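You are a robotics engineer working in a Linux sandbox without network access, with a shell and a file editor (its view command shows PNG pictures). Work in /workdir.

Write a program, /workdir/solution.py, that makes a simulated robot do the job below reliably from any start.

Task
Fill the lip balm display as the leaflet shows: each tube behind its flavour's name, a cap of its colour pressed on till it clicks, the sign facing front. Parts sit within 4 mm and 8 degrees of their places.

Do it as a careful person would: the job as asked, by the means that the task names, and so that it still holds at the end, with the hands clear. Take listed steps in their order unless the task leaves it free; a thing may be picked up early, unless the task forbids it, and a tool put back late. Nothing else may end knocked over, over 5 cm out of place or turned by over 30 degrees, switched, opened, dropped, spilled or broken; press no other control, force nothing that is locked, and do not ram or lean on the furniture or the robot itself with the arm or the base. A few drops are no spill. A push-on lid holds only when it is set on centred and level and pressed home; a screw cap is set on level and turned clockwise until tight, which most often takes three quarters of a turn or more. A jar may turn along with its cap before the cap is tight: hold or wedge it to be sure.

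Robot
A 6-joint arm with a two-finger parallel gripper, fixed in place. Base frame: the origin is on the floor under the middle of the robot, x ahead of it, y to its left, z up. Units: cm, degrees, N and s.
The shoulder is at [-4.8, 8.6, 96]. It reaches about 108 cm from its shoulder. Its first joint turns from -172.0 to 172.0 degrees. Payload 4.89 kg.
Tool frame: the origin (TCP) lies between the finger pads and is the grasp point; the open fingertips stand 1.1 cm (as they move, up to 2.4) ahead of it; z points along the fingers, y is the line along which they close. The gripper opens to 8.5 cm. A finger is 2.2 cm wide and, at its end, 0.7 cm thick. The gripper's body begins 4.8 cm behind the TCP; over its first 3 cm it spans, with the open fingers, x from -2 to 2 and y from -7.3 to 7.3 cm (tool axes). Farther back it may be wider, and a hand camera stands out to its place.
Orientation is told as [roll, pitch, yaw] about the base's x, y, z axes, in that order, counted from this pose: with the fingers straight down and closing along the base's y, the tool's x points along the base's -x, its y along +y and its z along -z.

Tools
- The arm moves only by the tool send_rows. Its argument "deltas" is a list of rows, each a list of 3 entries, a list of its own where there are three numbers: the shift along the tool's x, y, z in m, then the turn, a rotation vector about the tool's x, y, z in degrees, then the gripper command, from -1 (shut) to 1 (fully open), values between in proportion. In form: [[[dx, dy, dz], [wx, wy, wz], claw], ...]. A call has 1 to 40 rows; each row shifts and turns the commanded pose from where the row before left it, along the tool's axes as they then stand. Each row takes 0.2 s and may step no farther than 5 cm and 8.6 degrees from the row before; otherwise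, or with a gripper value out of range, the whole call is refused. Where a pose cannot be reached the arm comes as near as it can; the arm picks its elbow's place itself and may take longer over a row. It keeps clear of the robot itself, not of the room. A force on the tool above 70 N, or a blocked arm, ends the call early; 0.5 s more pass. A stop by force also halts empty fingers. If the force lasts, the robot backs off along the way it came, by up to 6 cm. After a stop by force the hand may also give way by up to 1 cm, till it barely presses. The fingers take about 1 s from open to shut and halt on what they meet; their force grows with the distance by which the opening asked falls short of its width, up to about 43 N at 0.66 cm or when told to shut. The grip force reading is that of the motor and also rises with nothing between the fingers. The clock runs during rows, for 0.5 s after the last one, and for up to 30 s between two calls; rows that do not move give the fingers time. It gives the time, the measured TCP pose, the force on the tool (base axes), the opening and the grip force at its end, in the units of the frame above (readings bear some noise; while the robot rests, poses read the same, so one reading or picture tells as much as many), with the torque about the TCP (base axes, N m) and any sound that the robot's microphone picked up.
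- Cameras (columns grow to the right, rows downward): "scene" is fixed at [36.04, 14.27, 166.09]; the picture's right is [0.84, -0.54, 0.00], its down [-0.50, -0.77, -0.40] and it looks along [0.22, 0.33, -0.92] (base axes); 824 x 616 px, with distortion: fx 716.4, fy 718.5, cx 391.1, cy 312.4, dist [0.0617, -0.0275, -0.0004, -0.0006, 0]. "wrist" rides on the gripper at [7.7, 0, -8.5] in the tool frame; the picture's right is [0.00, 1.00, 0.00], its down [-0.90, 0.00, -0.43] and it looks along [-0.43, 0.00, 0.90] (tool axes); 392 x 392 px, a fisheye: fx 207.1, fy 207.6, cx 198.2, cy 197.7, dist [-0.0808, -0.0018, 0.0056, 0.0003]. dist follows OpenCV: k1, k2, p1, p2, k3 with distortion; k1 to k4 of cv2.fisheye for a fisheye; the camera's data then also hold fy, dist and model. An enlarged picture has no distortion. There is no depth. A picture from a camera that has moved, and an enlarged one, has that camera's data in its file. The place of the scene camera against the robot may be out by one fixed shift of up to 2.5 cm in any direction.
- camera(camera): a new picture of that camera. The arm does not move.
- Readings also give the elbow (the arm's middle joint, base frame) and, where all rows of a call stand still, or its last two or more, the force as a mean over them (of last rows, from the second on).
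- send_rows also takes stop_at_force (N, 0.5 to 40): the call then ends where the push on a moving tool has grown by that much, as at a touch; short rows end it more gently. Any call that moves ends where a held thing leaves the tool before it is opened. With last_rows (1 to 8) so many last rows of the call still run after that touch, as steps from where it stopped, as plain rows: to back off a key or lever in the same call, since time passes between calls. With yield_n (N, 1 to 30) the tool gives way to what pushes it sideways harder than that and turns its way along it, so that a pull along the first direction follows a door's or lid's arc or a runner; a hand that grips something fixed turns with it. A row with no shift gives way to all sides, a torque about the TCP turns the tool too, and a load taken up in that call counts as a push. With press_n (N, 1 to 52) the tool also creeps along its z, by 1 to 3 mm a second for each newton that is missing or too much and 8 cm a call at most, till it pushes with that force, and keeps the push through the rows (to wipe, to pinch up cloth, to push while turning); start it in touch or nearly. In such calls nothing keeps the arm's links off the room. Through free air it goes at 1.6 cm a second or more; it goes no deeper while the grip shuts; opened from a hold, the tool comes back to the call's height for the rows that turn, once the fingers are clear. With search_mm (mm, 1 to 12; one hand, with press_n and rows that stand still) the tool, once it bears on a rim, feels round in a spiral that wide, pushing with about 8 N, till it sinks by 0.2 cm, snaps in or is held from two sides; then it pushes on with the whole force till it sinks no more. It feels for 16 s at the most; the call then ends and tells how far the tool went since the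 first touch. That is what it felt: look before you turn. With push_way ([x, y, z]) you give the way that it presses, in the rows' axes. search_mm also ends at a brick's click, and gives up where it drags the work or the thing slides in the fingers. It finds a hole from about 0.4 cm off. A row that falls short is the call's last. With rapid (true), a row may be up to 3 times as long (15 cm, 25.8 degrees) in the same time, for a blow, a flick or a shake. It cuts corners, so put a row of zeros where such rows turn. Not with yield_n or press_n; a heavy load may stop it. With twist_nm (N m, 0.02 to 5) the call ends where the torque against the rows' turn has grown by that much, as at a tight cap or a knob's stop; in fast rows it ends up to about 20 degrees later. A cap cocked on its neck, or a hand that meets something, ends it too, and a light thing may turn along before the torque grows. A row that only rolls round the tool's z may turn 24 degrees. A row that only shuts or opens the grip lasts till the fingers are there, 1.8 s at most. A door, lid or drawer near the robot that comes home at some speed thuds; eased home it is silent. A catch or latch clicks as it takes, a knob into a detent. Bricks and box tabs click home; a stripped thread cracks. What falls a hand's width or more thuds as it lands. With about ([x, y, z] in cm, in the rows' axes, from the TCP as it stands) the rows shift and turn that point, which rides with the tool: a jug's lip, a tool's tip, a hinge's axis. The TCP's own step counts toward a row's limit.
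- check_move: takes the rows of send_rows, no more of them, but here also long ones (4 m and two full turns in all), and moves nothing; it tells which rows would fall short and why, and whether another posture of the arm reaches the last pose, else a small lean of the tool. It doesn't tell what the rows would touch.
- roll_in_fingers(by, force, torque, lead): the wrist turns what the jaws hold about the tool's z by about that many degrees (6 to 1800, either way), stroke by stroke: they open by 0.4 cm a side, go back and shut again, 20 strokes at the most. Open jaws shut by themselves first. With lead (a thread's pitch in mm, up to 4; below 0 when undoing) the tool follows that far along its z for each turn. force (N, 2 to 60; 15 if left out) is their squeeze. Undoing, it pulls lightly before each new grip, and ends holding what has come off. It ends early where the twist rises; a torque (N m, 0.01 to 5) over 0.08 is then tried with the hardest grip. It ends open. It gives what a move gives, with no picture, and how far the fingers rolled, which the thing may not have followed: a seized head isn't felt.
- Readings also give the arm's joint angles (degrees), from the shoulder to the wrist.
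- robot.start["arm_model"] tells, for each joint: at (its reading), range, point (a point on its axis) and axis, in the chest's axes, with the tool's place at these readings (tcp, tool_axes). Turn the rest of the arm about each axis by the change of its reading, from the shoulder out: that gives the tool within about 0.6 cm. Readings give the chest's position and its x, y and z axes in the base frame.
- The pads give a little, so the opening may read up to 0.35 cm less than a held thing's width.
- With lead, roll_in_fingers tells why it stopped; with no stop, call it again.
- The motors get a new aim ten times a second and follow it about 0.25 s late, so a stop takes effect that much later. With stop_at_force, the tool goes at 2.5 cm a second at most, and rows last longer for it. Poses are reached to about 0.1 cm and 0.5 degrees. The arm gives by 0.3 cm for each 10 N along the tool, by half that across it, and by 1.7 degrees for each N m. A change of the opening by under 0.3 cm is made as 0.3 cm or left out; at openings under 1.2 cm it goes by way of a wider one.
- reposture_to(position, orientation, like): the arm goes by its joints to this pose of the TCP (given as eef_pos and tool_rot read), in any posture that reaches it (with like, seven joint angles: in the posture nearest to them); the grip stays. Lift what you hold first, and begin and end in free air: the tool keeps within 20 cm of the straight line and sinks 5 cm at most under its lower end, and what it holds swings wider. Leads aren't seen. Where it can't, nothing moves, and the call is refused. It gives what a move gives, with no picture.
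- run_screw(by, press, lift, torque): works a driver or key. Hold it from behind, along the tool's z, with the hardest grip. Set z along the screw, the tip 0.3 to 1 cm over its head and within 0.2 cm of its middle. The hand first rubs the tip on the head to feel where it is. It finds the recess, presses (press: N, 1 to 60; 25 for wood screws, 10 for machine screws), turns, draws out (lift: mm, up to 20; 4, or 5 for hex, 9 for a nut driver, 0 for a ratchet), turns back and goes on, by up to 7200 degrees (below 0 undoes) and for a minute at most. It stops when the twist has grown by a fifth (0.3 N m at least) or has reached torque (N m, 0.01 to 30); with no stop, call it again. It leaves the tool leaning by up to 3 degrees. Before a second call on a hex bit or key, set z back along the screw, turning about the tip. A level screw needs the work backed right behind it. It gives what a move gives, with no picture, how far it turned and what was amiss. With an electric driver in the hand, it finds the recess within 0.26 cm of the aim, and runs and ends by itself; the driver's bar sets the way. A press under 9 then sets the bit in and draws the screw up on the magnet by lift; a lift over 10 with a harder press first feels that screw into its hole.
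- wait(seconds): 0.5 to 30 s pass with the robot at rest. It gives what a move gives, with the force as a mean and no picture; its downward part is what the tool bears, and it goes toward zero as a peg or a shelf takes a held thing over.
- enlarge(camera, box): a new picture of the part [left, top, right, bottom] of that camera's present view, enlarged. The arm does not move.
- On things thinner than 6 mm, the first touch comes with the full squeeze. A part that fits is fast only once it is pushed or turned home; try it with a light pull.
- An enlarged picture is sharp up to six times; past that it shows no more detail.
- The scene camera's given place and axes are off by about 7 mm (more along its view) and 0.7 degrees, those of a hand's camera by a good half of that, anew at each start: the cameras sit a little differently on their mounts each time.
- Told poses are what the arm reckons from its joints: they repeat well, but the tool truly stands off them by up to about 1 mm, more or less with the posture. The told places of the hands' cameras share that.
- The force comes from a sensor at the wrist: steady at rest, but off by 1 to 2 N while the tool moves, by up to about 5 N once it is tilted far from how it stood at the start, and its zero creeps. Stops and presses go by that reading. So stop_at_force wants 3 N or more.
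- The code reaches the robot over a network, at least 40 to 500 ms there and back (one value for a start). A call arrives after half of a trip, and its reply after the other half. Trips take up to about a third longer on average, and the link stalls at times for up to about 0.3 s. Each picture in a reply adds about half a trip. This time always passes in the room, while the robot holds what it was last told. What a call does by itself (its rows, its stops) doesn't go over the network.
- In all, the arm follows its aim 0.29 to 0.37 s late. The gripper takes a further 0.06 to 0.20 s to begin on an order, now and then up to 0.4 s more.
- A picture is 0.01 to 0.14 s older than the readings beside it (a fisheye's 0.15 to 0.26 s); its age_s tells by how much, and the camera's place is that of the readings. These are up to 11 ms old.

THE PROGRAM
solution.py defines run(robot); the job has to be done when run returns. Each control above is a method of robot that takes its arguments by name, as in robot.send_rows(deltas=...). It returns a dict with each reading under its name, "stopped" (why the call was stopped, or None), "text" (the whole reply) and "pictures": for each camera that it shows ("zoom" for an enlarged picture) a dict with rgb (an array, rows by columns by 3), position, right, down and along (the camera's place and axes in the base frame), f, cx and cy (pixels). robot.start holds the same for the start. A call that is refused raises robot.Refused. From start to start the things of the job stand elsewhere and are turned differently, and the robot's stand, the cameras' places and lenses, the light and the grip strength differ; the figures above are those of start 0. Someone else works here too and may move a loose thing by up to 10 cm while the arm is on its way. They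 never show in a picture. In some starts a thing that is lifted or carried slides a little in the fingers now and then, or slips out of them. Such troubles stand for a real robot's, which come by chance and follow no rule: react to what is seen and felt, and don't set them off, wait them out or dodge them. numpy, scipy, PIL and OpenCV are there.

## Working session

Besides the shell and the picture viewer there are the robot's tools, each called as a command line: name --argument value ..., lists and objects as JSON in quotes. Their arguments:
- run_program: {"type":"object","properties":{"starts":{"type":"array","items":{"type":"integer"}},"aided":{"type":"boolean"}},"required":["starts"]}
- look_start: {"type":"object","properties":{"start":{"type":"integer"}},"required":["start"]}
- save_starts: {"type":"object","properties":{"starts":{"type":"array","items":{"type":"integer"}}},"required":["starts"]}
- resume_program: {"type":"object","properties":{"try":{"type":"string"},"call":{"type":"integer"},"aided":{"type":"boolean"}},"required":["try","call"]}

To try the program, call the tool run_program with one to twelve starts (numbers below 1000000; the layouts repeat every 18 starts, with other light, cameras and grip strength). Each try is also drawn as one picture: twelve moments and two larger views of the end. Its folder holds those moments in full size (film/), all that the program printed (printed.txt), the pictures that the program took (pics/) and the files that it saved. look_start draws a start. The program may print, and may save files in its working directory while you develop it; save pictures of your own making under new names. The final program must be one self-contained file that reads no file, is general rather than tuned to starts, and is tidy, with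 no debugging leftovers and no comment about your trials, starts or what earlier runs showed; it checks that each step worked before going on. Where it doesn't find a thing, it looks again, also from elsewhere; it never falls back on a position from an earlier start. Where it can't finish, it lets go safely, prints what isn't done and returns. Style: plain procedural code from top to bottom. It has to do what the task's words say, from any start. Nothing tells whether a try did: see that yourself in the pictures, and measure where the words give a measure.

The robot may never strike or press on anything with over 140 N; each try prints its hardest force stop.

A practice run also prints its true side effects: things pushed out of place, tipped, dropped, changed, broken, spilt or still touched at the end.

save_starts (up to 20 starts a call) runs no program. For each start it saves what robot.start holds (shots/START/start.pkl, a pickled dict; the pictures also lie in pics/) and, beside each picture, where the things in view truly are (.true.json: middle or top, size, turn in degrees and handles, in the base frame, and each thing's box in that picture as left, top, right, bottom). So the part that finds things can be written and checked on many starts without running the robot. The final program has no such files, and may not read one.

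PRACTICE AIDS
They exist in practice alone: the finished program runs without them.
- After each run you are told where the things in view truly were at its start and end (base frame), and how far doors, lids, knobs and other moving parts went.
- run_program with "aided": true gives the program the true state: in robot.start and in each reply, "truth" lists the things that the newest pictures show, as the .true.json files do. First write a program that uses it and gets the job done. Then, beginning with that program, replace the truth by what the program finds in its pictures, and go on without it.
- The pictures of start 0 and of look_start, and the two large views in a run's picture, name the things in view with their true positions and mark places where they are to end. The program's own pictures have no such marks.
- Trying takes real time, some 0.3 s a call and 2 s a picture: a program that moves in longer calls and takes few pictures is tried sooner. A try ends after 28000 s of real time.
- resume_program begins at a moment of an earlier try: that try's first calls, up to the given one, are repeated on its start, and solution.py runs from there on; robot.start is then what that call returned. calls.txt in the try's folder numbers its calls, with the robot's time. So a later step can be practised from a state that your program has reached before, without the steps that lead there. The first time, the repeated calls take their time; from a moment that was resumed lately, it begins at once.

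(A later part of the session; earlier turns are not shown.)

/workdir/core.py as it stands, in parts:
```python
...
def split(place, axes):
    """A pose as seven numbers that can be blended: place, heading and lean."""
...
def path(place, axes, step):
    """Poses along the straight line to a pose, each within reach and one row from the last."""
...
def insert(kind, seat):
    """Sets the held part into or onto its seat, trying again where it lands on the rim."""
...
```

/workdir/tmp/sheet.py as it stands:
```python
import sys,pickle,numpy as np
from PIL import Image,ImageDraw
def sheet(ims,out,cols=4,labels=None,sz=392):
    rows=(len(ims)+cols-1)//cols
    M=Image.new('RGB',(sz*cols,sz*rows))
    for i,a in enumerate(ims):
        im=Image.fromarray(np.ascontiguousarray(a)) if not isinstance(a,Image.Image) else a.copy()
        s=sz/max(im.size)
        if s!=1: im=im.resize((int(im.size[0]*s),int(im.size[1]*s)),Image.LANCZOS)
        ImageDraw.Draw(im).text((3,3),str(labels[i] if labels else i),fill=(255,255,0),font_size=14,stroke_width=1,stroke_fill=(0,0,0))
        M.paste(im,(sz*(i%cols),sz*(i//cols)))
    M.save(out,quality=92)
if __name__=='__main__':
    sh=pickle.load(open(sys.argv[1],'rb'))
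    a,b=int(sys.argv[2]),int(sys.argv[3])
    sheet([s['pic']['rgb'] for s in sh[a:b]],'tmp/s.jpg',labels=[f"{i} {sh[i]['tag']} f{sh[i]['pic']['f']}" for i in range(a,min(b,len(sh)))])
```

run_program --starts '[9000,9001,9002,9003,9004,9005,9006,9007,9008,9009,9010,9011]'

```text
start 9000: the program ran to its end; ended at 1037 s after 596 calls; force stops 0; side effects: none; picture: runs/025_start9000/film.png
truly, at the start (base frame, cm): lip balm display middle [65.9, 40.5, 78.2], turned -64.0 degrees; mint lip balm middle [61.0, 61.4, 77.6], turned -81.0 degrees; mint lip balm middle [57.2, 56.1, 77.6], turned -31.0 degrees; mint lip balm middle [64.8, 66.7, 77.6], turned 19.0 degrees; rose lip balm middle [55.7, 65.2, 77.6], turned -81.0 degrees; rose lip balm middle [61.8, 56.9, 77.6], turned -31.0 degrees; rose lip balm middle [65.5, 62.1, 77.6], turned 19.0 degrees; honey lip balm middle [56.5, 60.6, 77.6], turned -81.0 degrees; honey lip balm middle [60.3, 65.9, 77.6], turned -31.0 degrees; honey lip balm middle [66.3, 57.6, 77.6], turned 19.0 degrees; display sign middle [74.5, 18.3, 78.0], turned -99.0 degrees; green cap middle [53.2, 15.7, 75.3], turned -102.0 degrees; green cap middle [59.0, 22.9, 75.3], turned -102.0 degrees; green cap middle [62.1, 18.0, 75.3], turned -102.0 degrees; pink cap middle [54.1, 19.7, 75.3], turned -102.0 degrees; pink cap middle [63.0, 22.0, 75.3], turned -102.0 degrees
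truly, at the end (base frame, cm): lip balm display middle [65.9, 40.5, 78.2], turned -64.0 degrees; mint lip balm middle [62.3, 44.3, 79.7], turned -108.0 degrees; mint lip balm middle [66.3, 46.2, 80.9], turned -60.0 degrees; mint lip balm middle [58.4, 42.3, 78.5], turned -10.0 degrees; rose lip balm middle [64.6, 39.8, 79.7], turned -98.0 degrees; rose lip balm middle [68.5, 41.7, 80.9], turned -59.0 degrees; rose lip balm middle [60.7, 37.9, 78.5], turned 6.0 degrees; honey lip balm middle [70.7, 37.3, 80.9], turned -110.0 degrees; honey lip balm middle [62.9, 33.4, 78.5], turned -45.0 degrees; honey lip balm middle [66.8, 35.3, 79.7], turned -11.0 degrees; display sign middle [71.8, 43.4, 84.4], turned -64.0 degrees; green cap middle [66.3, 46.2, 83.6], turned -11.0 degrees; green cap middle [62.3, 44.3, 82.4], turned -10.0 degrees; green cap middle [58.4, 42.3, 81.2], turned -11.0 degrees; pink cap middle [68.5, 41.7, 83.6], turned -101.0 degrees; pink cap middle [60.7, 37.9, 81.2], turned -87.0 degrees

start 9001: the program ran to its end; ended at 1119 s after 627 calls; force stops 0; side effects: none; picture: runs/025_start9001/film.png
truly, at the start (base frame, cm): lip balm display middle [66.5, 33.8, 78.2], turned -89.0 degrees; mint lip balm middle [65.6, 53.0, 77.6], turned -89.0 degrees; mint lip balm middle [61.0, 48.4, 77.6], turned -39.0 degrees; mint lip balm middle [70.1, 57.7, 77.6], turned 11.0 degrees; rose lip balm middle [60.9, 57.6, 77.6], turned -89.0 degrees; rose lip balm middle [65.6, 48.4, 77.6], turned -39.0 degrees; rose lip balm middle [70.2, 53.1, 77.6], turned 11.0 degrees; honey lip balm middle [61.0, 53.0, 77.6], turned -89.0 degrees; honey lip balm middle [65.5, 57.6, 77.6], turned -39.0 degrees; honey lip balm middle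 [70.2, 48.5, 77.6], turned 11.0 degrees; display sign middle [68.1, 12.8, 78.0], turned -109.0 degrees; green cap middle [43.5, 14.9, 75.3], turned -90.0 degrees; green cap middle [47.7, 23.1, 75.3], turned -90.0 degrees; green cap middle [51.8, 19.0, 75.3], turned -90.0 degrees; pink cap middle [43.5, 19.0, 75.3], turned -90.0 degrees; pink cap middle [51.8, 23.1, 75.3], turned -90.0 degrees
truly, at the end (base frame, cm): lip balm display middle [66.5, 33.8, 78.2], turned -89.0 degrees; mint lip balm middle [64.9, 38.8, 79.7], turned -135.0 degrees; mint lip balm middle [69.4, 38.9, 80.9], turned -84.0 degrees; mint lip balm middle [60.5, 38.7, 78.5], turned -48.0 degrees; rose lip balm middle [65.0, 33.8, 79.7], turned -121.0 degrees; rose lip balm middle [69.4, 33.9, 80.9], turned -83.0 degrees; rose lip balm middle [60.6, 33.6, 78.5], turned -21.0 degrees; honey lip balm middle [69.6, 28.9, 80.9], turned -135.0 degrees; honey lip balm middle [60.7, 28.7, 78.5], turned -70.0 degrees; honey lip balm middle [65.1, 28.7, 79.7], turned 12.0 degrees; display sign middle [73.1, 33.9, 84.4], turned -89.0 degrees; green cap middle [69.4, 38.9, 83.6], turned -135.0 degrees; green cap middle [64.9, 38.8, 82.4], turned -120.0 degrees; green cap middle [60.5, 38.7, 81.2], turned -105.0 degrees; pink cap middle [69.4, 33.9, 83.6], turned -135.0 degrees; pink cap middle [60.6, 33.6, 81.2], turned -93.0 degrees
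Trying again: the honey cap is no longer where it was.

start 9002: the program ran to its end; ended at 1109 s after 594 calls; force stops 0; side effects: none; picture: runs/025_start9002/film.png
truly, at the start (base frame, cm): lip balm display middle [70.6, 35.4, 78.2], turned -104.0 degrees; mint lip balm middle [70.1, 55.6, 77.6], turned -106.0 degrees; mint lip balm middle [64.4, 52.5, 77.6], turned -56.0 degrees; mint lip balm middle [75.8, 58.7, 77.6], turned -6.0 degrees; rose lip balm middle [67.0, 61.3, 77.6], turned -106.0 degrees; rose lip balm middle [68.8, 51.2, 77.6], turned -56.0 degrees; rose lip balm middle [74.5, 54.3, 77.6], turned -6.0 degrees; honey lip balm middle [65.7, 56.9, 77.6], turned -106.0 degrees; honey lip balm middle [71.4, 60.0, 77.6], turned -56.0 degrees; honey lip balm middle [73.2, 49.9, 77.6], turned -6.0 degrees; display sign middle [76.6, 15.1, 78.0], turned -121.0 degrees; green cap middle [53.5, 8.5, 75.3], turned -72.0 degrees; green cap middle [55.0, 17.6, 75.3], turned -72.0 degrees; green cap middle [60.2, 14.9, 75.3], turned -72.0 degrees; pink cap middle [52.3, 12.4, 75.3], turned -72.0 degrees; pink cap middle [58.9, 18.9, 75.3], turned -72.0 degrees
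truly, at the end (base frame, cm): lip balm display middle [70.6, 35.4, 78.2], turned -104.0 degrees; mint lip balm middle [70.3, 40.7, 79.7], turned -146.0 degrees; mint lip balm middle [74.7, 39.6, 80.9], turned -100.0 degrees; mint lip balm middle [66.1, 41.7, 78.5], turned -93.0 degrees; rose lip balm middle [69.2, 35.8, 79.7], turned -147.0 degrees; rose lip balm middle [73.5, 34.8, 80.9], turned -85.0 degrees; rose lip balm middle [64.9, 36.8, 78.5], turned -48.0 degrees; honey lip balm middle [72.3, 29.9, 80.9], turned -150.0 degrees; honey lip balm middle [63.7, 32.0, 78.5], turned -98.0 degrees; honey lip balm middle [68.0, 31.0, 79.7], turned -50.0 degrees; display sign middle [77.0, 33.8, 84.4], turned -104.0 degrees; green cap middle [74.7, 39.6, 83.6], turned -56.0 degrees; green cap middle [70.3, 40.7, 82.4], turned -20.0 degrees; green cap middle [66.1, 41.7, 81.2], turned -11.0 degrees; pink cap middle [73.5, 34.8, 83.6], turned -57.0 degrees; pink cap middle [69.2, 35.8, 82.4], turned -25.0 degrees

start 9003: the program ran to its end; ended at 1229 s after 604 calls; force stops 0; side effects: none; picture: runs/025_start9003/film.png
truly, at the start (base frame, cm): lip balm display middle [62.2, 34.7, 78.2], turned 174.0 degrees; mint lip balm middle [43.2, 48.2, 77.6], turned -89.0 degrees; mint lip balm middle [38.7, 43.5, 77.6], turned -39.0 degrees; mint lip balm middle [47.7, 52.9, 77.6], turned 11.0 degrees; rose lip balm middle [38.5, 52.7, 77.6], turned -89.0 degrees; rose lip balm middle [43.3, 43.6, 77.6], turned -39.0 degrees; rose lip balm middle [47.8, 48.3, 77.6], turned 11.0 degrees; honey lip balm middle [38.6, 48.1, 77.6], turned -89.0 degrees; honey lip balm middle [43.1, 52.8, 77.6], turned -39.0 degrees; honey lip balm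 middle [47.9, 43.7, 77.6], turned 11.0 degrees; display sign middle [64.8, 13.5, 78.0], turned -113.0 degrees; green cap middle [39.2, 12.2, 75.3], turned -103.0 degrees; green cap middle [45.0, 19.3, 75.3], turned -103.0 degrees; green cap middle [48.1, 14.4, 75.3], turned -103.0 degrees; pink cap middle [40.1, 16.2, 75.3], turned -103.0 degrees; pink cap middle [49.1, 18.4, 75.3], turned -103.0 degrees
truly, at the end (base frame, cm): lip balm display middle [62.2, 34.7, 78.2], turned 174.0 degrees; mint lip balm middle [67.4, 35.6, 79.7], turned -10.0 degrees; mint lip balm middle [67.0, 31.3, 80.9], turned -176.0 degrees; mint lip balm middle [67.8, 40.0, 78.5], turned 52.0 degrees; rose lip balm middle [62.5, 36.1, 79.7], turned -48.0 degrees; rose lip balm middle [62.0, 31.8, 80.9], turned -174.0 degrees; rose lip balm middle [62.9, 40.5, 78.5], turned 56.0 degrees; honey lip balm middle [57.0, 32.3, 80.9], turned 137.0 degrees; honey lip balm middle [57.9, 41.0, 78.5], turned 6.0 degrees; honey lip balm middle [57.5, 36.6, 79.7], turned 41.0 degrees; display sign middle [61.8, 28.1, 85.2], turned 174.0 degrees; green cap middle [67.0, 31.3, 83.6], turned -72.0 degrees; green cap middle [67.4, 35.6, 82.4], turned -74.0 degrees; green cap middle [67.8, 40.0, 81.2], turned -117.0 degrees; pink cap middle [62.0, 31.8, 83.6], turned -71.0 degrees; pink cap middle [62.9, 40.5, 81.2], turned -73.0 degrees

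start 9004: the program ran to its end; ended at 1178 s after 611 calls; force stops 0; side effects: none; picture: runs/025_start9004/film.png
truly, at the start (base frame, cm): lip balm display middle [76.1, 49.5, 78.2], turned -83.0 degrees; mint lip balm middle [67.3, 67.5, 77.6], turned -92.0 degrees; mint lip balm middle [62.6, 63.1, 77.6], turned -42.0 degrees; mint lip balm middle [72.1, 72.0, 77.6], turned 8.0 degrees; rose lip balm middle [62.9, 72.3, 77.6], turned -92.0 degrees; rose lip balm middle [67.2, 62.9, 77.6], turned -42.0 degrees; rose lip balm middle [71.9, 67.4, 77.6], turned 8.0 degrees; honey lip balm middle [62.7, 67.7, 77.6], turned -92.0 degrees; honey lip balm middle [67.5, 72.1, 77.6], turned -42.0 degrees; honey lip balm middle [71.8, 62.8, 77.6], turned 8.0 degrees; display sign middle [77.9, 30.4, 78.0], turned -106.0 degrees; green cap middle [54.6, 24.9, 75.3], turned -82.0 degrees; green cap middle [57.6, 33.7, 75.3], turned -82.0 degrees; green cap middle [62.2, 30.1, 75.3], turned -82.0 degrees; pink cap middle [54.0, 29.0, 75.3], turned -82.0 degrees; pink cap middle [61.7, 34.2, 75.3], turned -82.0 degrees
truly, at the end (base frame, cm): lip balm display middle [76.1, 49.5, 78.2], turned -83.0 degrees; mint lip balm middle [74.0, 54.3, 79.7], turned -121.0 degrees; mint lip balm middle [78.4, 54.8, 80.9], turned -71.0 degrees; mint lip balm middle [69.6, 53.8, 78.5], turned -50.0 degrees; rose lip balm middle [74.6, 49.3, 79.7], turned -135.0 degrees; rose lip balm middle [79.0, 49.9, 80.9], turned -70.0 degrees; rose lip balm middle [70.2, 48.8, 78.5], turned -25.0 degrees; honey lip balm middle [79.6, 44.8, 80.9], turned -124.0 degrees; honey lip balm middle [70.8, 43.8, 78.5], turned -74.0 degrees; honey lip balm middle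 [75.2, 44.3, 79.7], turned -20.0 degrees; display sign middle [82.6, 50.2, 84.4], turned -83.0 degrees; green cap middle [78.4, 54.8, 83.6], turned -126.0 degrees; green cap middle [74.0, 54.3, 82.4], turned -96.0 degrees; green cap middle [69.6, 53.8, 81.2], turned -95.0 degrees; pink cap middle [79.0, 49.9, 83.6], turned -125.0 degrees; pink cap middle [70.2, 48.8, 81.2], turned -89.0 degrees

start 9005: the program ran to its end; ended at 1355 s after 623 calls; force stops 0; side effects: none; picture: runs/025_start9005/film.png
truly, at the start (base frame, cm): lip balm display middle [65.8, 41.1, 78.2], turned -105.0 degrees; mint lip balm middle [66.9, 61.4, 77.6], turned -84.0 degrees; mint lip balm middle [62.8, 56.4, 77.6], turned -34.0 degrees; mint lip balm middle [71.0, 66.5, 77.6], turned 16.0 degrees; rose lip balm middle [61.8, 65.5, 77.6], turned -84.0 degrees; rose lip balm middle [67.4, 56.9, 77.6], turned -34.0 degrees; rose lip balm middle [71.5, 61.9, 77.6], turned 16.0 degrees; honey lip balm middle [62.3, 60.9, 77.6], turned -84.0 degrees; honey lip balm middle [66.4, 66.0, 77.6], turned -34.0 degrees; honey lip balm middle [72.0, 57.4, 77.6], turned 16.0 degrees; display sign middle [73.2, 16.5, 78.0], turned -105.0 degrees; green cap middle [49.4, 14.9, 75.3], turned -95.0 degrees; green cap middle [54.2, 22.8, 75.3], turned -95.0 degrees; green cap middle [58.0, 18.3, 75.3], turned -95.0 degrees; pink cap middle [49.7, 19.0, 75.3], turned -95.0 degrees; pink cap middle [58.3, 22.4, 75.3], turned -95.0 degrees
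truly, at the end (base frame, cm): lip balm display middle [65.8, 41.1, 78.2], turned -105.0 degrees; mint lip balm middle [65.7, 46.4, 79.7], turned -145.0 degrees; mint lip balm middle [69.9, 45.2, 80.9], turned -94.0 degrees; mint lip balm middle [61.4, 47.5, 78.5], turned -44.0 degrees; rose lip balm middle [60.0, 42.7, 78.5], turned -144.0 degrees; rose lip balm middle [68.6, 40.4, 80.9], turned -64.0 degrees; rose lip balm middle [64.4, 41.5, 79.7], turned -15.0 degrees; honey lip balm middle [67.2, 35.5, 80.9], turned -173.0 degrees; honey lip balm middle [58.8, 37.9, 78.5], turned -94.0 degrees; honey lip balm middle [63.1, 36.7, 79.7], turned -29.0 degrees; display sign middle [72.2, 39.4, 84.4], turned -105.0 degrees; green cap middle [69.9, 45.2, 83.6], turned -65.0 degrees; green cap middle [65.7, 46.4, 82.4], turned -110.0 degrees; green cap middle [61.4, 47.5, 81.2], turned -110.0 degrees; pink cap middle [64.4, 41.5, 82.4], turned -68.0 degrees; pink cap middle [60.0, 42.7, 81.2], turned -80.0 degrees
Trying again: the fingers missed a cap.
Trying again: the rose tube is no longer where it was.
Trying again: the rose tube is no longer where it was.

start 9006: the program ran to its end; ended at 119 s after 82 calls; force stops 0; side effects: none; picture: runs/025_start9006/film.png
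truly, at the start (base frame, cm): lip balm display middle [64.3, 40.9, 78.2], turned -110.0 degrees; mint lip balm middle [59.3, 60.3, 77.6], turned -93.0 degrees; mint lip balm middle [54.5, 56.0, 77.6], turned -43.0 degrees; mint lip balm middle [64.1, 64.7, 77.6], turned 7.0 degrees; rose lip balm middle [55.0, 65.2, 77.6], turned -93.0 degrees; rose lip balm middle [59.1, 55.8, 77.6], turned -43.0 degrees; rose lip balm middle [63.9, 60.1, 77.6], turned 7.0 degrees; honey lip balm middle [54.7, 60.6, 77.6], turned -93.0 degrees; honey lip balm middle [59.6, 64.9, 77.6], turned -43.0 degrees; honey lip balm middle [63.7, 55.5, 77.6], turned 7.0 degrees; display sign middle [66.1, 19.1, 78.0], turned -86.0 degrees; green cap middle [45.7, 16.6, 75.3], turned -102.0 degrees; green cap middle [51.4, 23.8, 75.3], turned -102.0 degrees; green cap middle [54.6, 18.9, 75.3], turned -102.0 degrees; pink cap middle [46.5, 20.6, 75.3], turned -102.0 degrees; pink cap middle [55.5, 23.0, 75.3], turned -102.0 degrees
truly, at the end (base frame, cm): lip balm display middle [64.3, 40.9, 78.2], turned -110.0 degrees; mint lip balm middle [59.3, 60.3, 77.6], turned -93.0 degrees; mint lip balm middle [54.5, 56.0, 77.6], turned -43.0 degrees; mint lip balm middle [64.1, 64.7, 77.6], turned 7.0 degrees; rose lip balm middle [55.0, 65.2, 77.6], turned -93.0 degrees; rose lip balm middle [59.1, 55.8, 77.6], turned -43.0 degrees; rose lip balm middle [63.9, 60.1, 77.6], turned 7.0 degrees; honey lip balm middle [54.7, 60.6, 77.6], turned -93.0 degrees; honey lip balm middle [59.6, 64.9, 77.6], turned -43.0 degrees; honey lip balm middle [63.7, 55.5, 77.6], turned 7.0 degrees; display sign middle [70.5, 38.7, 84.4], turned -110.0 degrees; green cap middle [45.7, 16.6, 75.3], turned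 -102.0 degrees; green cap middle [51.4, 23.8, 75.3], turned -102.0 degrees; green cap middle [54.6, 18.9, 75.3], turned -102.0 degrees; pink cap middle [46.5, 20.6, 75.3], turned -102.0 degrees; pink cap middle [55.5, 23.0, 75.3], turned -102.0 degrees
Stopped: no mint tube was found. Not done: mint tube at [-5.   2.9], rose tube at [0.  2.9], honey tube at [5.  2.9], mint cap at [-5.   2.9], rose cap at [0.  2.9], honey cap at [5.  2.9], mint tube at [-5.  -1.5], rose tube at [ 0.  -1.5], honey tube at [ 5.  -1.5], mint cap at [-5.  -1.5], rose cap at [ 0.  -1.5], honey cap at [ 5.  -1.5], mint tube at [-5.  -5.9], rose tube at [ 0.  -5.9], honey tube at [ 5.  -5.9], mint cap at [-5.  -5.9], rose cap at [ 0.  -5.9], honey cap at [ 5.  -5.9]

start 9007: the program ran to its end; ended at 1088 s after 600 calls; force stops 0; side effects: none; picture: runs/025_start9007/film.png
truly, at the start (base frame, cm): lip balm display middle [66.2, 39.9, 78.2], turned -77.0 degrees; mint lip balm middle [54.4, 60.0, 77.6], turned -69.0 degrees; mint lip balm middle [51.8, 54.1, 77.6], turned -19.0 degrees; mint lip balm middle [57.1, 65.9, 77.6], turned 31.0 degrees; rose lip balm middle [48.5, 62.7, 77.6], turned -69.0 degrees; rose lip balm middle [56.1, 55.7, 77.6], turned -19.0 degrees; rose lip balm middle [58.8, 61.6, 77.6], turned 31.0 degrees; honey lip balm middle [50.1, 58.4, 77.6], turned -69.0 degrees; honey lip balm middle [52.8, 64.3, 77.6], turned -19.0 degrees; honey lip balm middle [60.4, 57.3, 77.6], turned 31.0 degrees; display sign middle [70.0, 17.1, 78.0], turned -115.0 degrees; green cap middle [49.0, 16.2, 75.3], turned -97.0 degrees; green cap middle [54.1, 23.9, 75.3], turned -97.0 degrees; green cap middle [57.7, 19.3, 75.3], turned -97.0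 degrees; pink cap middle [49.5, 20.3, 75.3], turned -97.0 degrees; pink cap middle [58.2, 23.4, 75.3], turned -97.0 degrees
truly, at the end (base frame, cm): lip balm display middle [66.2, 39.9, 78.2], turned -77.0 degrees; mint lip balm middle [63.7, 44.5, 79.7], turned -89.0 degrees; mint lip balm middle [68.0, 45.5, 80.9], turned -35.0 degrees; mint lip balm middle [59.4, 43.5, 78.5], turned -18.0 degrees; rose lip balm middle [64.7, 39.6, 79.7], turned -102.0 degrees; rose lip balm middle [69.1, 40.5, 80.9], turned -36.0 degrees; honey lip balm middle [70.1, 35.7, 80.9], turned -86.0 degrees; honey lip balm middle [61.6, 33.7, 78.5], turned -51.0 degrees; honey lip balm middle [65.9, 34.7, 79.7], turned 15.0 degrees; display sign middle [72.7, 41.3, 84.4], turned -78.0 degrees; green cap middle [68.0, 45.5, 83.6], turned -132.0 degrees; green cap middle [63.7, 44.5, 82.4], turned -120.0 degrees; green cap middle [59.4, 43.5, 81.2], turned -123.0 degrees; pink cap middle [69.1, 40.5, 83.6], turned -46.0 degrees; pink cap middle [60.4, 38.6, 81.2], turned -85.0 degrees; pink cap middle [64.7, 39.6, 82.4], turned -120.0 degrees

start 9008: the program ran to its end; ended at 1028 s after 588 calls; force stops 0; side effects: none; picture: runs/025_start9008/film.png
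truly, at the start (base frame, cm): lip balm display middle [72.0, 39.3, 78.2], turned -102.0 degrees; mint lip balm middle [64.7, 59.3, 77.6], turned -78.0 degrees; mint lip balm middle [61.2, 53.8, 77.6], turned -28.0 degrees; mint lip balm middle [68.2, 64.8, 77.6], turned 22.0 degrees; rose lip balm middle [59.2, 62.8, 77.6], turned -78.0 degrees; rose lip balm middle [65.7, 54.8, 77.6], turned -28.0 degrees; rose lip balm middle [69.2, 60.3, 77.6], turned 22.0 degrees; honey lip balm middle [60.2, 58.3, 77.6], turned -78.0 degrees; honey lip balm middle [63.7, 63.8, 77.6], turned -28.0 degrees; honey lip balm middle [70.2, 55.8, 77.6], turned 22.0 degrees; display sign middle [84.9, 16.9, 78.0], turned -118.0 degrees; green cap middle [64.5, 14.5, 75.3], turned -80.0 degrees; green cap middle [67.1, 23.4, 75.3], turned -80.0 degrees; green cap middle [71.9, 20.0, 75.3], turned -80.0 degrees; pink cap middle [63.7, 18.6, 75.3], turned -80.0 degrees; pink cap middle [71.1, 24.1, 75.3], turned -80.0 degrees
truly, at the end (base frame, cm): lip balm display middle [72.0, 39.3, 78.2], turned -102.0 degrees; mint lip balm middle [71.5, 44.5, 79.7], turned -111.0 degrees; mint lip balm middle [75.9, 43.6, 80.9], turned -90.0 degrees; mint lip balm middle [67.2, 45.5, 78.5], turned -56.0 degrees; rose lip balm middle [70.5, 39.6, 79.7], turned -135.0 degrees; rose lip balm middle [74.8, 38.7, 80.9], turned -60.0 degrees; rose lip balm middle [66.2, 40.6, 78.5], turned -22.0 degrees; honey lip balm middle [73.7, 33.8, 80.9], turned -113.0 degrees; honey lip balm middle [65.1, 35.7, 78.5], turned -69.0 degrees; honey lip balm middle [69.4, 34.8, 79.7], turned -6.0 degrees; display sign middle [78.4, 37.9, 85.2], turned -102.0 degrees; green cap middle [75.9, 43.6, 83.6],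 turned -77.0 degrees; green cap middle [71.5, 44.5, 82.4], turned -134.0 degrees; green cap middle [67.2, 45.5, 81.2], turned -123.0 degrees; pink cap middle [74.8, 38.7, 83.6], turned -78.0 degrees; pink cap middle [66.2, 40.6, 81.2], turned -52.0 degrees

start 9009: the program ran to its end; ended at 1068 s after 590 calls; force stops 0; side effects: none; picture: runs/025_start9009/film.png
truly, at the start (base frame, cm): lip balm display middle [65.8, 46.5, 78.2], turned -80.0 degrees; mint lip balm middle [49.0, 65.6, 77.6], turned -91.0 degrees; mint lip balm middle [44.2, 61.1, 77.6], turned -41.0 degrees; mint lip balm middle [53.7, 70.1, 77.6], turned 9.0 degrees; rose lip balm middle [44.5, 70.3, 77.6], turned -91.0 degrees; rose lip balm middle [48.8, 61.0, 77.6], turned -41.0 degrees; rose lip balm middle [53.6, 65.5, 77.6], turned 9.0 degrees; honey lip balm middle [44.4, 65.7, 77.6], turned -91.0 degrees; honey lip balm middle [49.1, 70.2, 77.6], turned -41.0 degrees; honey lip balm middle [53.4, 60.9, 77.6], turned 9.0 degrees; display sign middle [70.7, 21.2, 78.0], turned -87.0 degrees; green cap middle [44.5, 22.8, 75.3], turned -104.0 degrees; green cap middle [50.5, 29.8, 75.3], turned -104.0 degrees; green cap middle [53.5, 24.8, 75.3], turned -104.0 degrees; pink cap middle [45.5, 26.8, 75.3], turned -104.0 degrees; pink cap middle [54.6, 28.8, 75.3], turned -104.0 degrees
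truly, at the end (base frame, cm): lip balm display middle [65.8, 46.5, 78.2], turned -80.0 degrees; mint lip balm middle [63.5, 51.2, 79.7], turned -118.0 degrees; mint lip balm middle [67.9, 52.0, 80.9], turned -70.0 degrees; mint lip balm middle [59.2, 50.4, 78.5], turned -25.0 degrees; rose lip balm middle [64.3, 46.2, 79.7], turned -125.0 degrees; rose lip balm middle [68.6, 47.0, 80.9], turned -73.0 degrees; rose lip balm middle [60.0, 45.6, 78.5], turned -25.0 degrees; honey lip balm middle [69.6, 42.0, 80.9], turned -121.0 degrees; honey lip balm middle [60.9, 40.6, 78.5], turned -83.0 degrees; honey lip balm middle [65.2, 41.3, 79.7], turned -20.0 degrees; display sign middle [72.4, 47.6, 84.4], turned -80.0 degrees; green cap middle [67.9, 52.0, 83.6], turned -107.0 degrees; green cap middle [63.5, 51.2, 82.4], turned -97.0 degrees; green cap middle [59.2, 50.4, 81.2], turned -117.0 degrees; pink cap middle [68.6, 47.0, 83.6], turned -113.0 degrees; pink cap middle [60.0, 45.6, 81.2], turned -81.0 degrees
Trying again: the rose cap is no longer where it was.

start 9010: the program ran to its end; ended at 1139 s after 607 calls; force stops 0; side effects: none; picture: runs/025_start9010/film.png
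truly, at the start (base frame, cm): lip balm display middle [64.8, 48.5, 78.2], turned -81.0 degrees; mint lip balm middle [49.3, 68.8, 77.6], turned -91.0 degrees; mint lip balm middle [44.7, 64.3, 77.6], turned -41.0 degrees; mint lip balm middle [54.0, 73.4, 77.6], turned 9.0 degrees; rose lip balm middle [44.8, 73.5, 77.6], turned -91.0 degrees; rose lip balm middle [49.3, 64.2, 77.6], turned -41.0 degrees; rose lip balm middle [53.9, 68.8, 77.6], turned 9.0 degrees; honey lip balm middle [44.7, 68.9, 77.6], turned -91.0 degrees; honey lip balm middle [49.4, 73.4, 77.6], turned -41.0 degrees; honey lip balm middle [53.9, 64.2, 77.6], turned 9.0 degrees; display sign middle [70.2, 26.8, 78.0], turned -107.0 degrees; green cap middle [48.0, 23.3, 75.3], turned -94.0 degrees; green cap middle [52.8, 31.3, 75.3], turned -94.0 degrees; green cap middle [56.6, 26.8, 75.3], turned -94.0 degrees; pink cap middle [48.3, 27.5, 75.3], turned -94.0 degrees; pink cap middle [56.9, 31.0, 75.3], turned -94.0 degrees
truly, at the end (base frame, cm): lip balm display middle [64.8, 48.5, 78.2], turned -81.0 degrees; mint lip balm middle [62.5, 53.2, 79.7], turned -119.0 degrees; mint lip balm middle [66.8, 53.9, 80.9], turned -68.0 degrees; mint lip balm middle [58.2, 52.5, 78.5], turned -24.0 degrees; rose lip balm middle [63.4, 48.3, 79.7], turned -125.0 degrees; rose lip balm middle [67.7, 49.0, 80.9], turned -69.0 degrees; rose lip balm middle [59.0, 47.6, 78.5], turned -18.0 degrees; honey lip balm middle [68.5, 44.1, 80.9], turned -120.0 degrees; honey lip balm middle [59.9, 42.6, 78.5], turned -89.0 degrees; honey lip balm middle [64.2, 43.4, 79.7], turned -17.0 degrees; display sign middle [71.4, 49.5, 84.4], turned -81.0 degrees; green cap middle [66.8, 53.9, 83.6], turned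 -123.0 degrees; green cap middle [58.2, 52.5, 81.2], turned -68.0 degrees; green cap middle [62.5, 53.2, 82.4], turned -92.0 degrees; pink cap middle [67.7, 49.0, 83.6], turned -123.0 degrees; pink cap middle [59.0, 47.6, 81.2], turned -87.0 degrees
Trying again: the mint cap is no longer where it was.

start 9011: the program ran to its end; ended at 1048 s after 580 calls; force stops 0; side effects: none; picture: runs/025_start9011/film.png
truly, at the start (base frame, cm): lip balm display middle [65.1, 45.6, 78.2], turned -92.0 degrees; mint lip balm middle [55.9, 64.9, 77.6], turned -81.0 degrees; mint lip balm middle [52.1, 59.6, 77.6], turned -31.0 degrees; mint lip balm middle [59.8, 70.1, 77.6], turned 19.0 degrees; rose lip balm middle [50.7, 68.7, 77.6], turned -81.0 degrees; rose lip balm middle [56.6, 60.3, 77.6], turned -31.0 degrees; rose lip balm middle [60.5, 65.5, 77.6], turned 19.0 degrees; honey lip balm middle [51.4, 64.2, 77.6], turned -81.0 degrees; honey lip balm middle [55.2, 69.4, 77.6], turned -31.0 degrees; honey lip balm middle [61.2, 61.0, 77.6], turned 19.0 degrees; display sign middle [67.0, 26.0, 78.0], turned -73.0 degrees; green cap middle [46.6, 23.6, 75.3], turned -106.0 degrees; green cap middle [52.9, 30.4, 75.3], turned -106.0 degrees; green cap middle [55.7, 25.3, 75.3], turned -106.0 degrees; pink cap middle [47.8, 27.6, 75.3], turned -106.0 degrees; pink cap middle [56.9, 29.3, 75.3], turned -106.0 degrees
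truly, at the end (base frame, cm): lip balm display middle [65.1, 45.6, 78.2], turned -92.0 degrees; mint lip balm middle [63.8, 50.7, 79.7], turned -140.0 degrees; mint lip balm middle [68.2, 50.5, 80.9], turned -91.0 degrees; mint lip balm middle [59.4, 50.9, 78.5], turned -38.0 degrees; rose lip balm middle [63.6, 45.7, 79.7], turned -123.0 degrees; rose lip balm middle [68.0, 45.5, 80.9], turned -91.0 degrees; rose lip balm middle [59.2, 45.9, 78.5], turned -23.0 degrees; honey lip balm middle [67.8, 40.5, 80.9], turned -141.0 degrees; honey lip balm middle [59.0, 40.8, 78.5], turned -76.0 degrees; honey lip balm middle [63.4, 40.6, 79.7], turned -41.0 degrees; display sign middle [71.7, 45.4, 84.4], turned -92.0 degrees; green cap middle [68.2, 50.5, 83.6], turned -136.0 degrees; green cap middle [59.4, 50.9, 81.2], turned -85.0 degrees; green cap middle [63.8, 50.7, 82.4], turned -105.0 degrees; pink cap middle [68.0, 45.5, 83.6], turned -136.0 degrees; pink cap middle [59.2, 45.9, 81.2], turned -85.0 degrees
```

```bash
cd /workdir && ls runs/025_start9003 runs/025_start9003/film; ls runs/025_start9003/pics | head -50 | tr '\n' ' '; sed -n 1,75p runs/025_start9003/calls.txt | cut -c1-220
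```

```text
runs/025_start9003:
calls.txt
film
film.png
pics
printed.txt
solution.py

runs/025_start9003/film:
00_0s.png
01_42s.png
02_95s.png
03_137s.png
04_193s.png
05_275s.png
06_428s.png
07_588s.png
08_728s.png
09_856s.png
10_1054s.png
11_1229s.png
000_scene.json 000_scene.png 000_wrist.json 000_wrist.png 002_wrist.json 002_wrist.png 003_zoom.json 003_zoom.png 006_zoom.json 006_zoom.png 009_zoom.json 009_zoom.png 012_zoom.json 012_zoom.png 014_zoom.json 014_zoom.png 017_zoom.json 017_zoom.png 019_zoom.json 019_zoom.png 023_wrist.json 023_wrist.png 024_zoom.json 024_zoom.png 027_zoom.json 027_zoom.png 032_zoom.json 032_zoom.png 044_zoom.json 044_zoom.png 047_zoom.json 047_zoom.png 064_zoom.json 064_zoom.png 065_zoom.json 065_zoom.png 069_wrist.json 069_wrist.png 070_zoom.json 070_zoom.png 071_zoom.json 071_zoom.png 072_zoom.json 072_zoom.png 073_zoom.json 073_zoom.png 074_zoom.json 074_zoom.png 077_zoom.json 077_zoom.png 1 3.0 s send_rows
2 3.3 s camera
3 7.5 s enlarge
4 10.0 s send_rows
5 10.3 s enlarge
6 14.1 s send_rows
7 14.3 s enlarge
8 20.1 s send_rows
9 20.3 s enlarge
10 24.3 s send_rows
11 24.6 s enlarge
12 29.6 s send_rows
13 29.9 s enlarge
14 33.0 s send_rows
15 33.3 s enlarge
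16 35.2 s send_rows
17 39.5 s send_rows
18 39.8 s camera
19 41.6 s enlarge
20 44.8 s send_rows
21 45.1 s enlarge
22 49.2 s send_rows
23 52.5 s send_rows
24 54.0 s send_rows
25 54.3 s enlarge
26 56.3 s send_rows
27 60.5 s send_rows
28 61.8 s send_rows
29 64.1 s send_rows
30 66.2 s send_rows
31 68.3 s send_rows
32 71.6 s send_rows
33 71.9 s enlarge
34 74.4 s send_rows
35 75.9 s send_rows
36 76.2 s enlarge
37 82.7 s send_rows
38 84.2 s send_rows
39 86.0 s send_rows
40 87.7 s send_rows
41 89.5 s send_rows
42 91.2 s send_rows
43 95.2 s send_rows
44 98.2 s send_rows
45 100.3 s send_rows
46 102.1 s send_rows
47 105.8 s send_rows
48 106.1 s enlarge
49 106.7 s enlarge
50 108.9 s send_rows
51 113.2 s send_rows
52 113.4 s camera
53 113.9 s enlarge
54 114.5 s enlarge
55 115.2 s enlarge
56 115.9 s enlarge
57 116.5 s enlarge
58 119.1 s send_rows
59 119.4 s enlarge
60 121.8 s send_rows
61 122.1 s enlarge
62 124.5 s send_rows
63 128.0 s send_rows
64 129.5 s send_rows
65 129.8 s enlarge
66 131.9 s send_rows
67 133.7 s send_rows
68 137.4 s send_rows
69 138.7 s send_rows
70 140.8 s send_rows
71 143.0 s send_rows
72 145.1 s send_rows
73 150.0 s send_rows
74 150.3 s enlarge
75 150.7 s camera
```

View /workdir/runs/025_start9003/film.png

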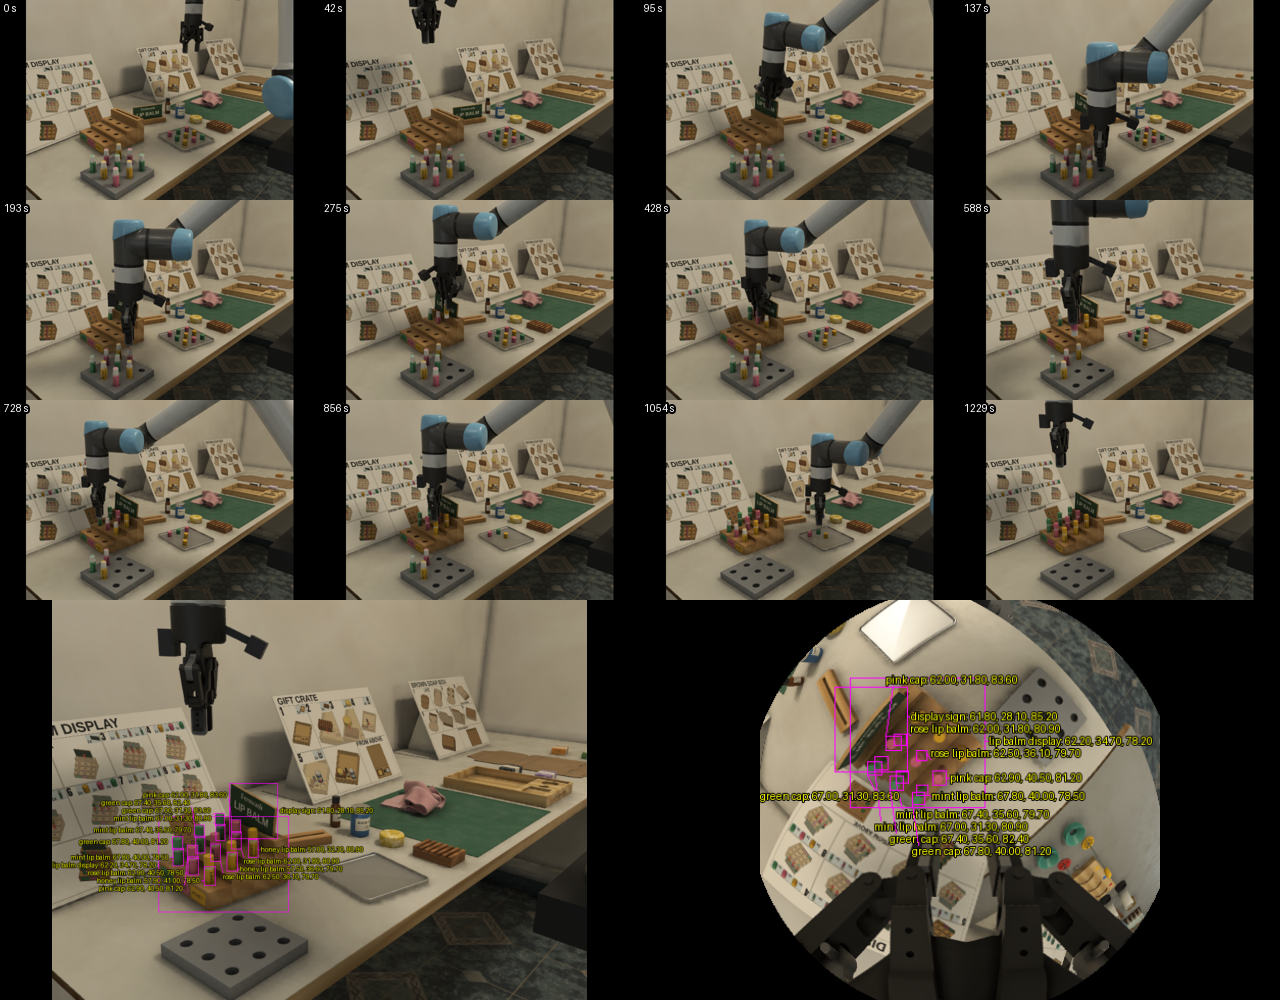

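```bash
cd /workdir && cat > tmp/pp.py <<'EOF'
import sys,glob,cv2,numpy as np
sys.path.insert(0,'/workdir/tmp')
from sheet import sheet
ims=[];labs=[]
for a in sys.argv[1:]:
    if ':' in a: d=sorted(glob.glob('runs/'+a.replace(':','*_start')))[-1]; name=a; continue
    f=glob.glob(f'{d}/pics/{int(a):03d}_*.png')[0]
    ims.append(cv2.imread(f)[...,::-1].copy()); labs.append(name+' '+f.split('/')[-1])
n=len(ims)
sheet(ims,'tmp/s.jpg',cols=min(n,3) if n<=6 else 4,labels=labs,sz=440 if n<=6 else 360)
EOF
ls runs/025_start9008/pics | grep png | head -24 | tr '\n' ' '; echo; ls runs/025_start9006/pics | grep png | tr '\n' ' '; sed -n 24,52p runs/025_start9008/calls.txt | tr '\n' ';'; python3 tmp/pp.py 025:9003 32 44 47 64 65
```

```text
000_scene.png 000_wrist.png 002_wrist.png 003_zoom.png 006_zoom.png 009_zoom.png 012_zoom.png 014_zoom.png 017_zoom.png 019_zoom.png 023_wrist.png 024_zoom.png 026_zoom.png 031_zoom.png 042_zoom.png 046_zoom.png 057_zoom.png 058_zoom.png 061_wrist.png 062_zoom.png 063_zoom.png 064_zoom.png 065_zoom.png 067_zoom.png 
000_scene.png 000_wrist.png 002_wrist.png 003_zoom.png 006_zoom.png 009_zoom.png 012_zoom.png 014_zoom.png 017_zoom.png 019_zoom.png 023_wrist.png 024_zoom.png 026_zoom.png 031_zoom.png 044_zoom.png 048_zoom.png 061_zoom.png 062_zoom.png 065_wrist.png 066_zoom.png 067_zoom.png 069_zoom.png 070_zoom.png 071_zoom.png 073_zoom.png 076_wrist.png 077_zoom.png 078_zoom.png 079_wrist.png 080_zoom.png 081_zoom.png 082_zoom.png 084_zoom.png 087_wrist.png 088_zoom.png 089_zoom.png 090_zoom.png 091_zoom.png 093_zoom.png 096_zoom.png 098_zoom.png 24 42.7 s send_rows;25 42.8 s enlarge;26 44.5 s send_rows;27 48.4 s send_rows;28 49.5 s send_rows;29 51.6 s send_rows;30 53.5 s send_rows;31 55.4 s send_rows;32 57.7 s send_rows;33 57.7 s enlarge;34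 59.9 s send_rows;35 61.2 s send_rows;36 61.3 s enlarge;37 67.2 s send_rows;38 68.5 s send_rows;39 70.0 s send_rows;40 75.1 s send_rows;41 77.0 s send_rows;42 78.5 s send_rows;43 82.0 s send_rows;44 82.0 s enlarge;45 82.2 s enlarge;46 84.0 s send_rows;47 86.1 s send_rows;48 86.2 s camera;49 86.3 s enlarge;50 86.6 s enlarge;51 87.0 s enlarge;52 87.3 s enlarge;
```

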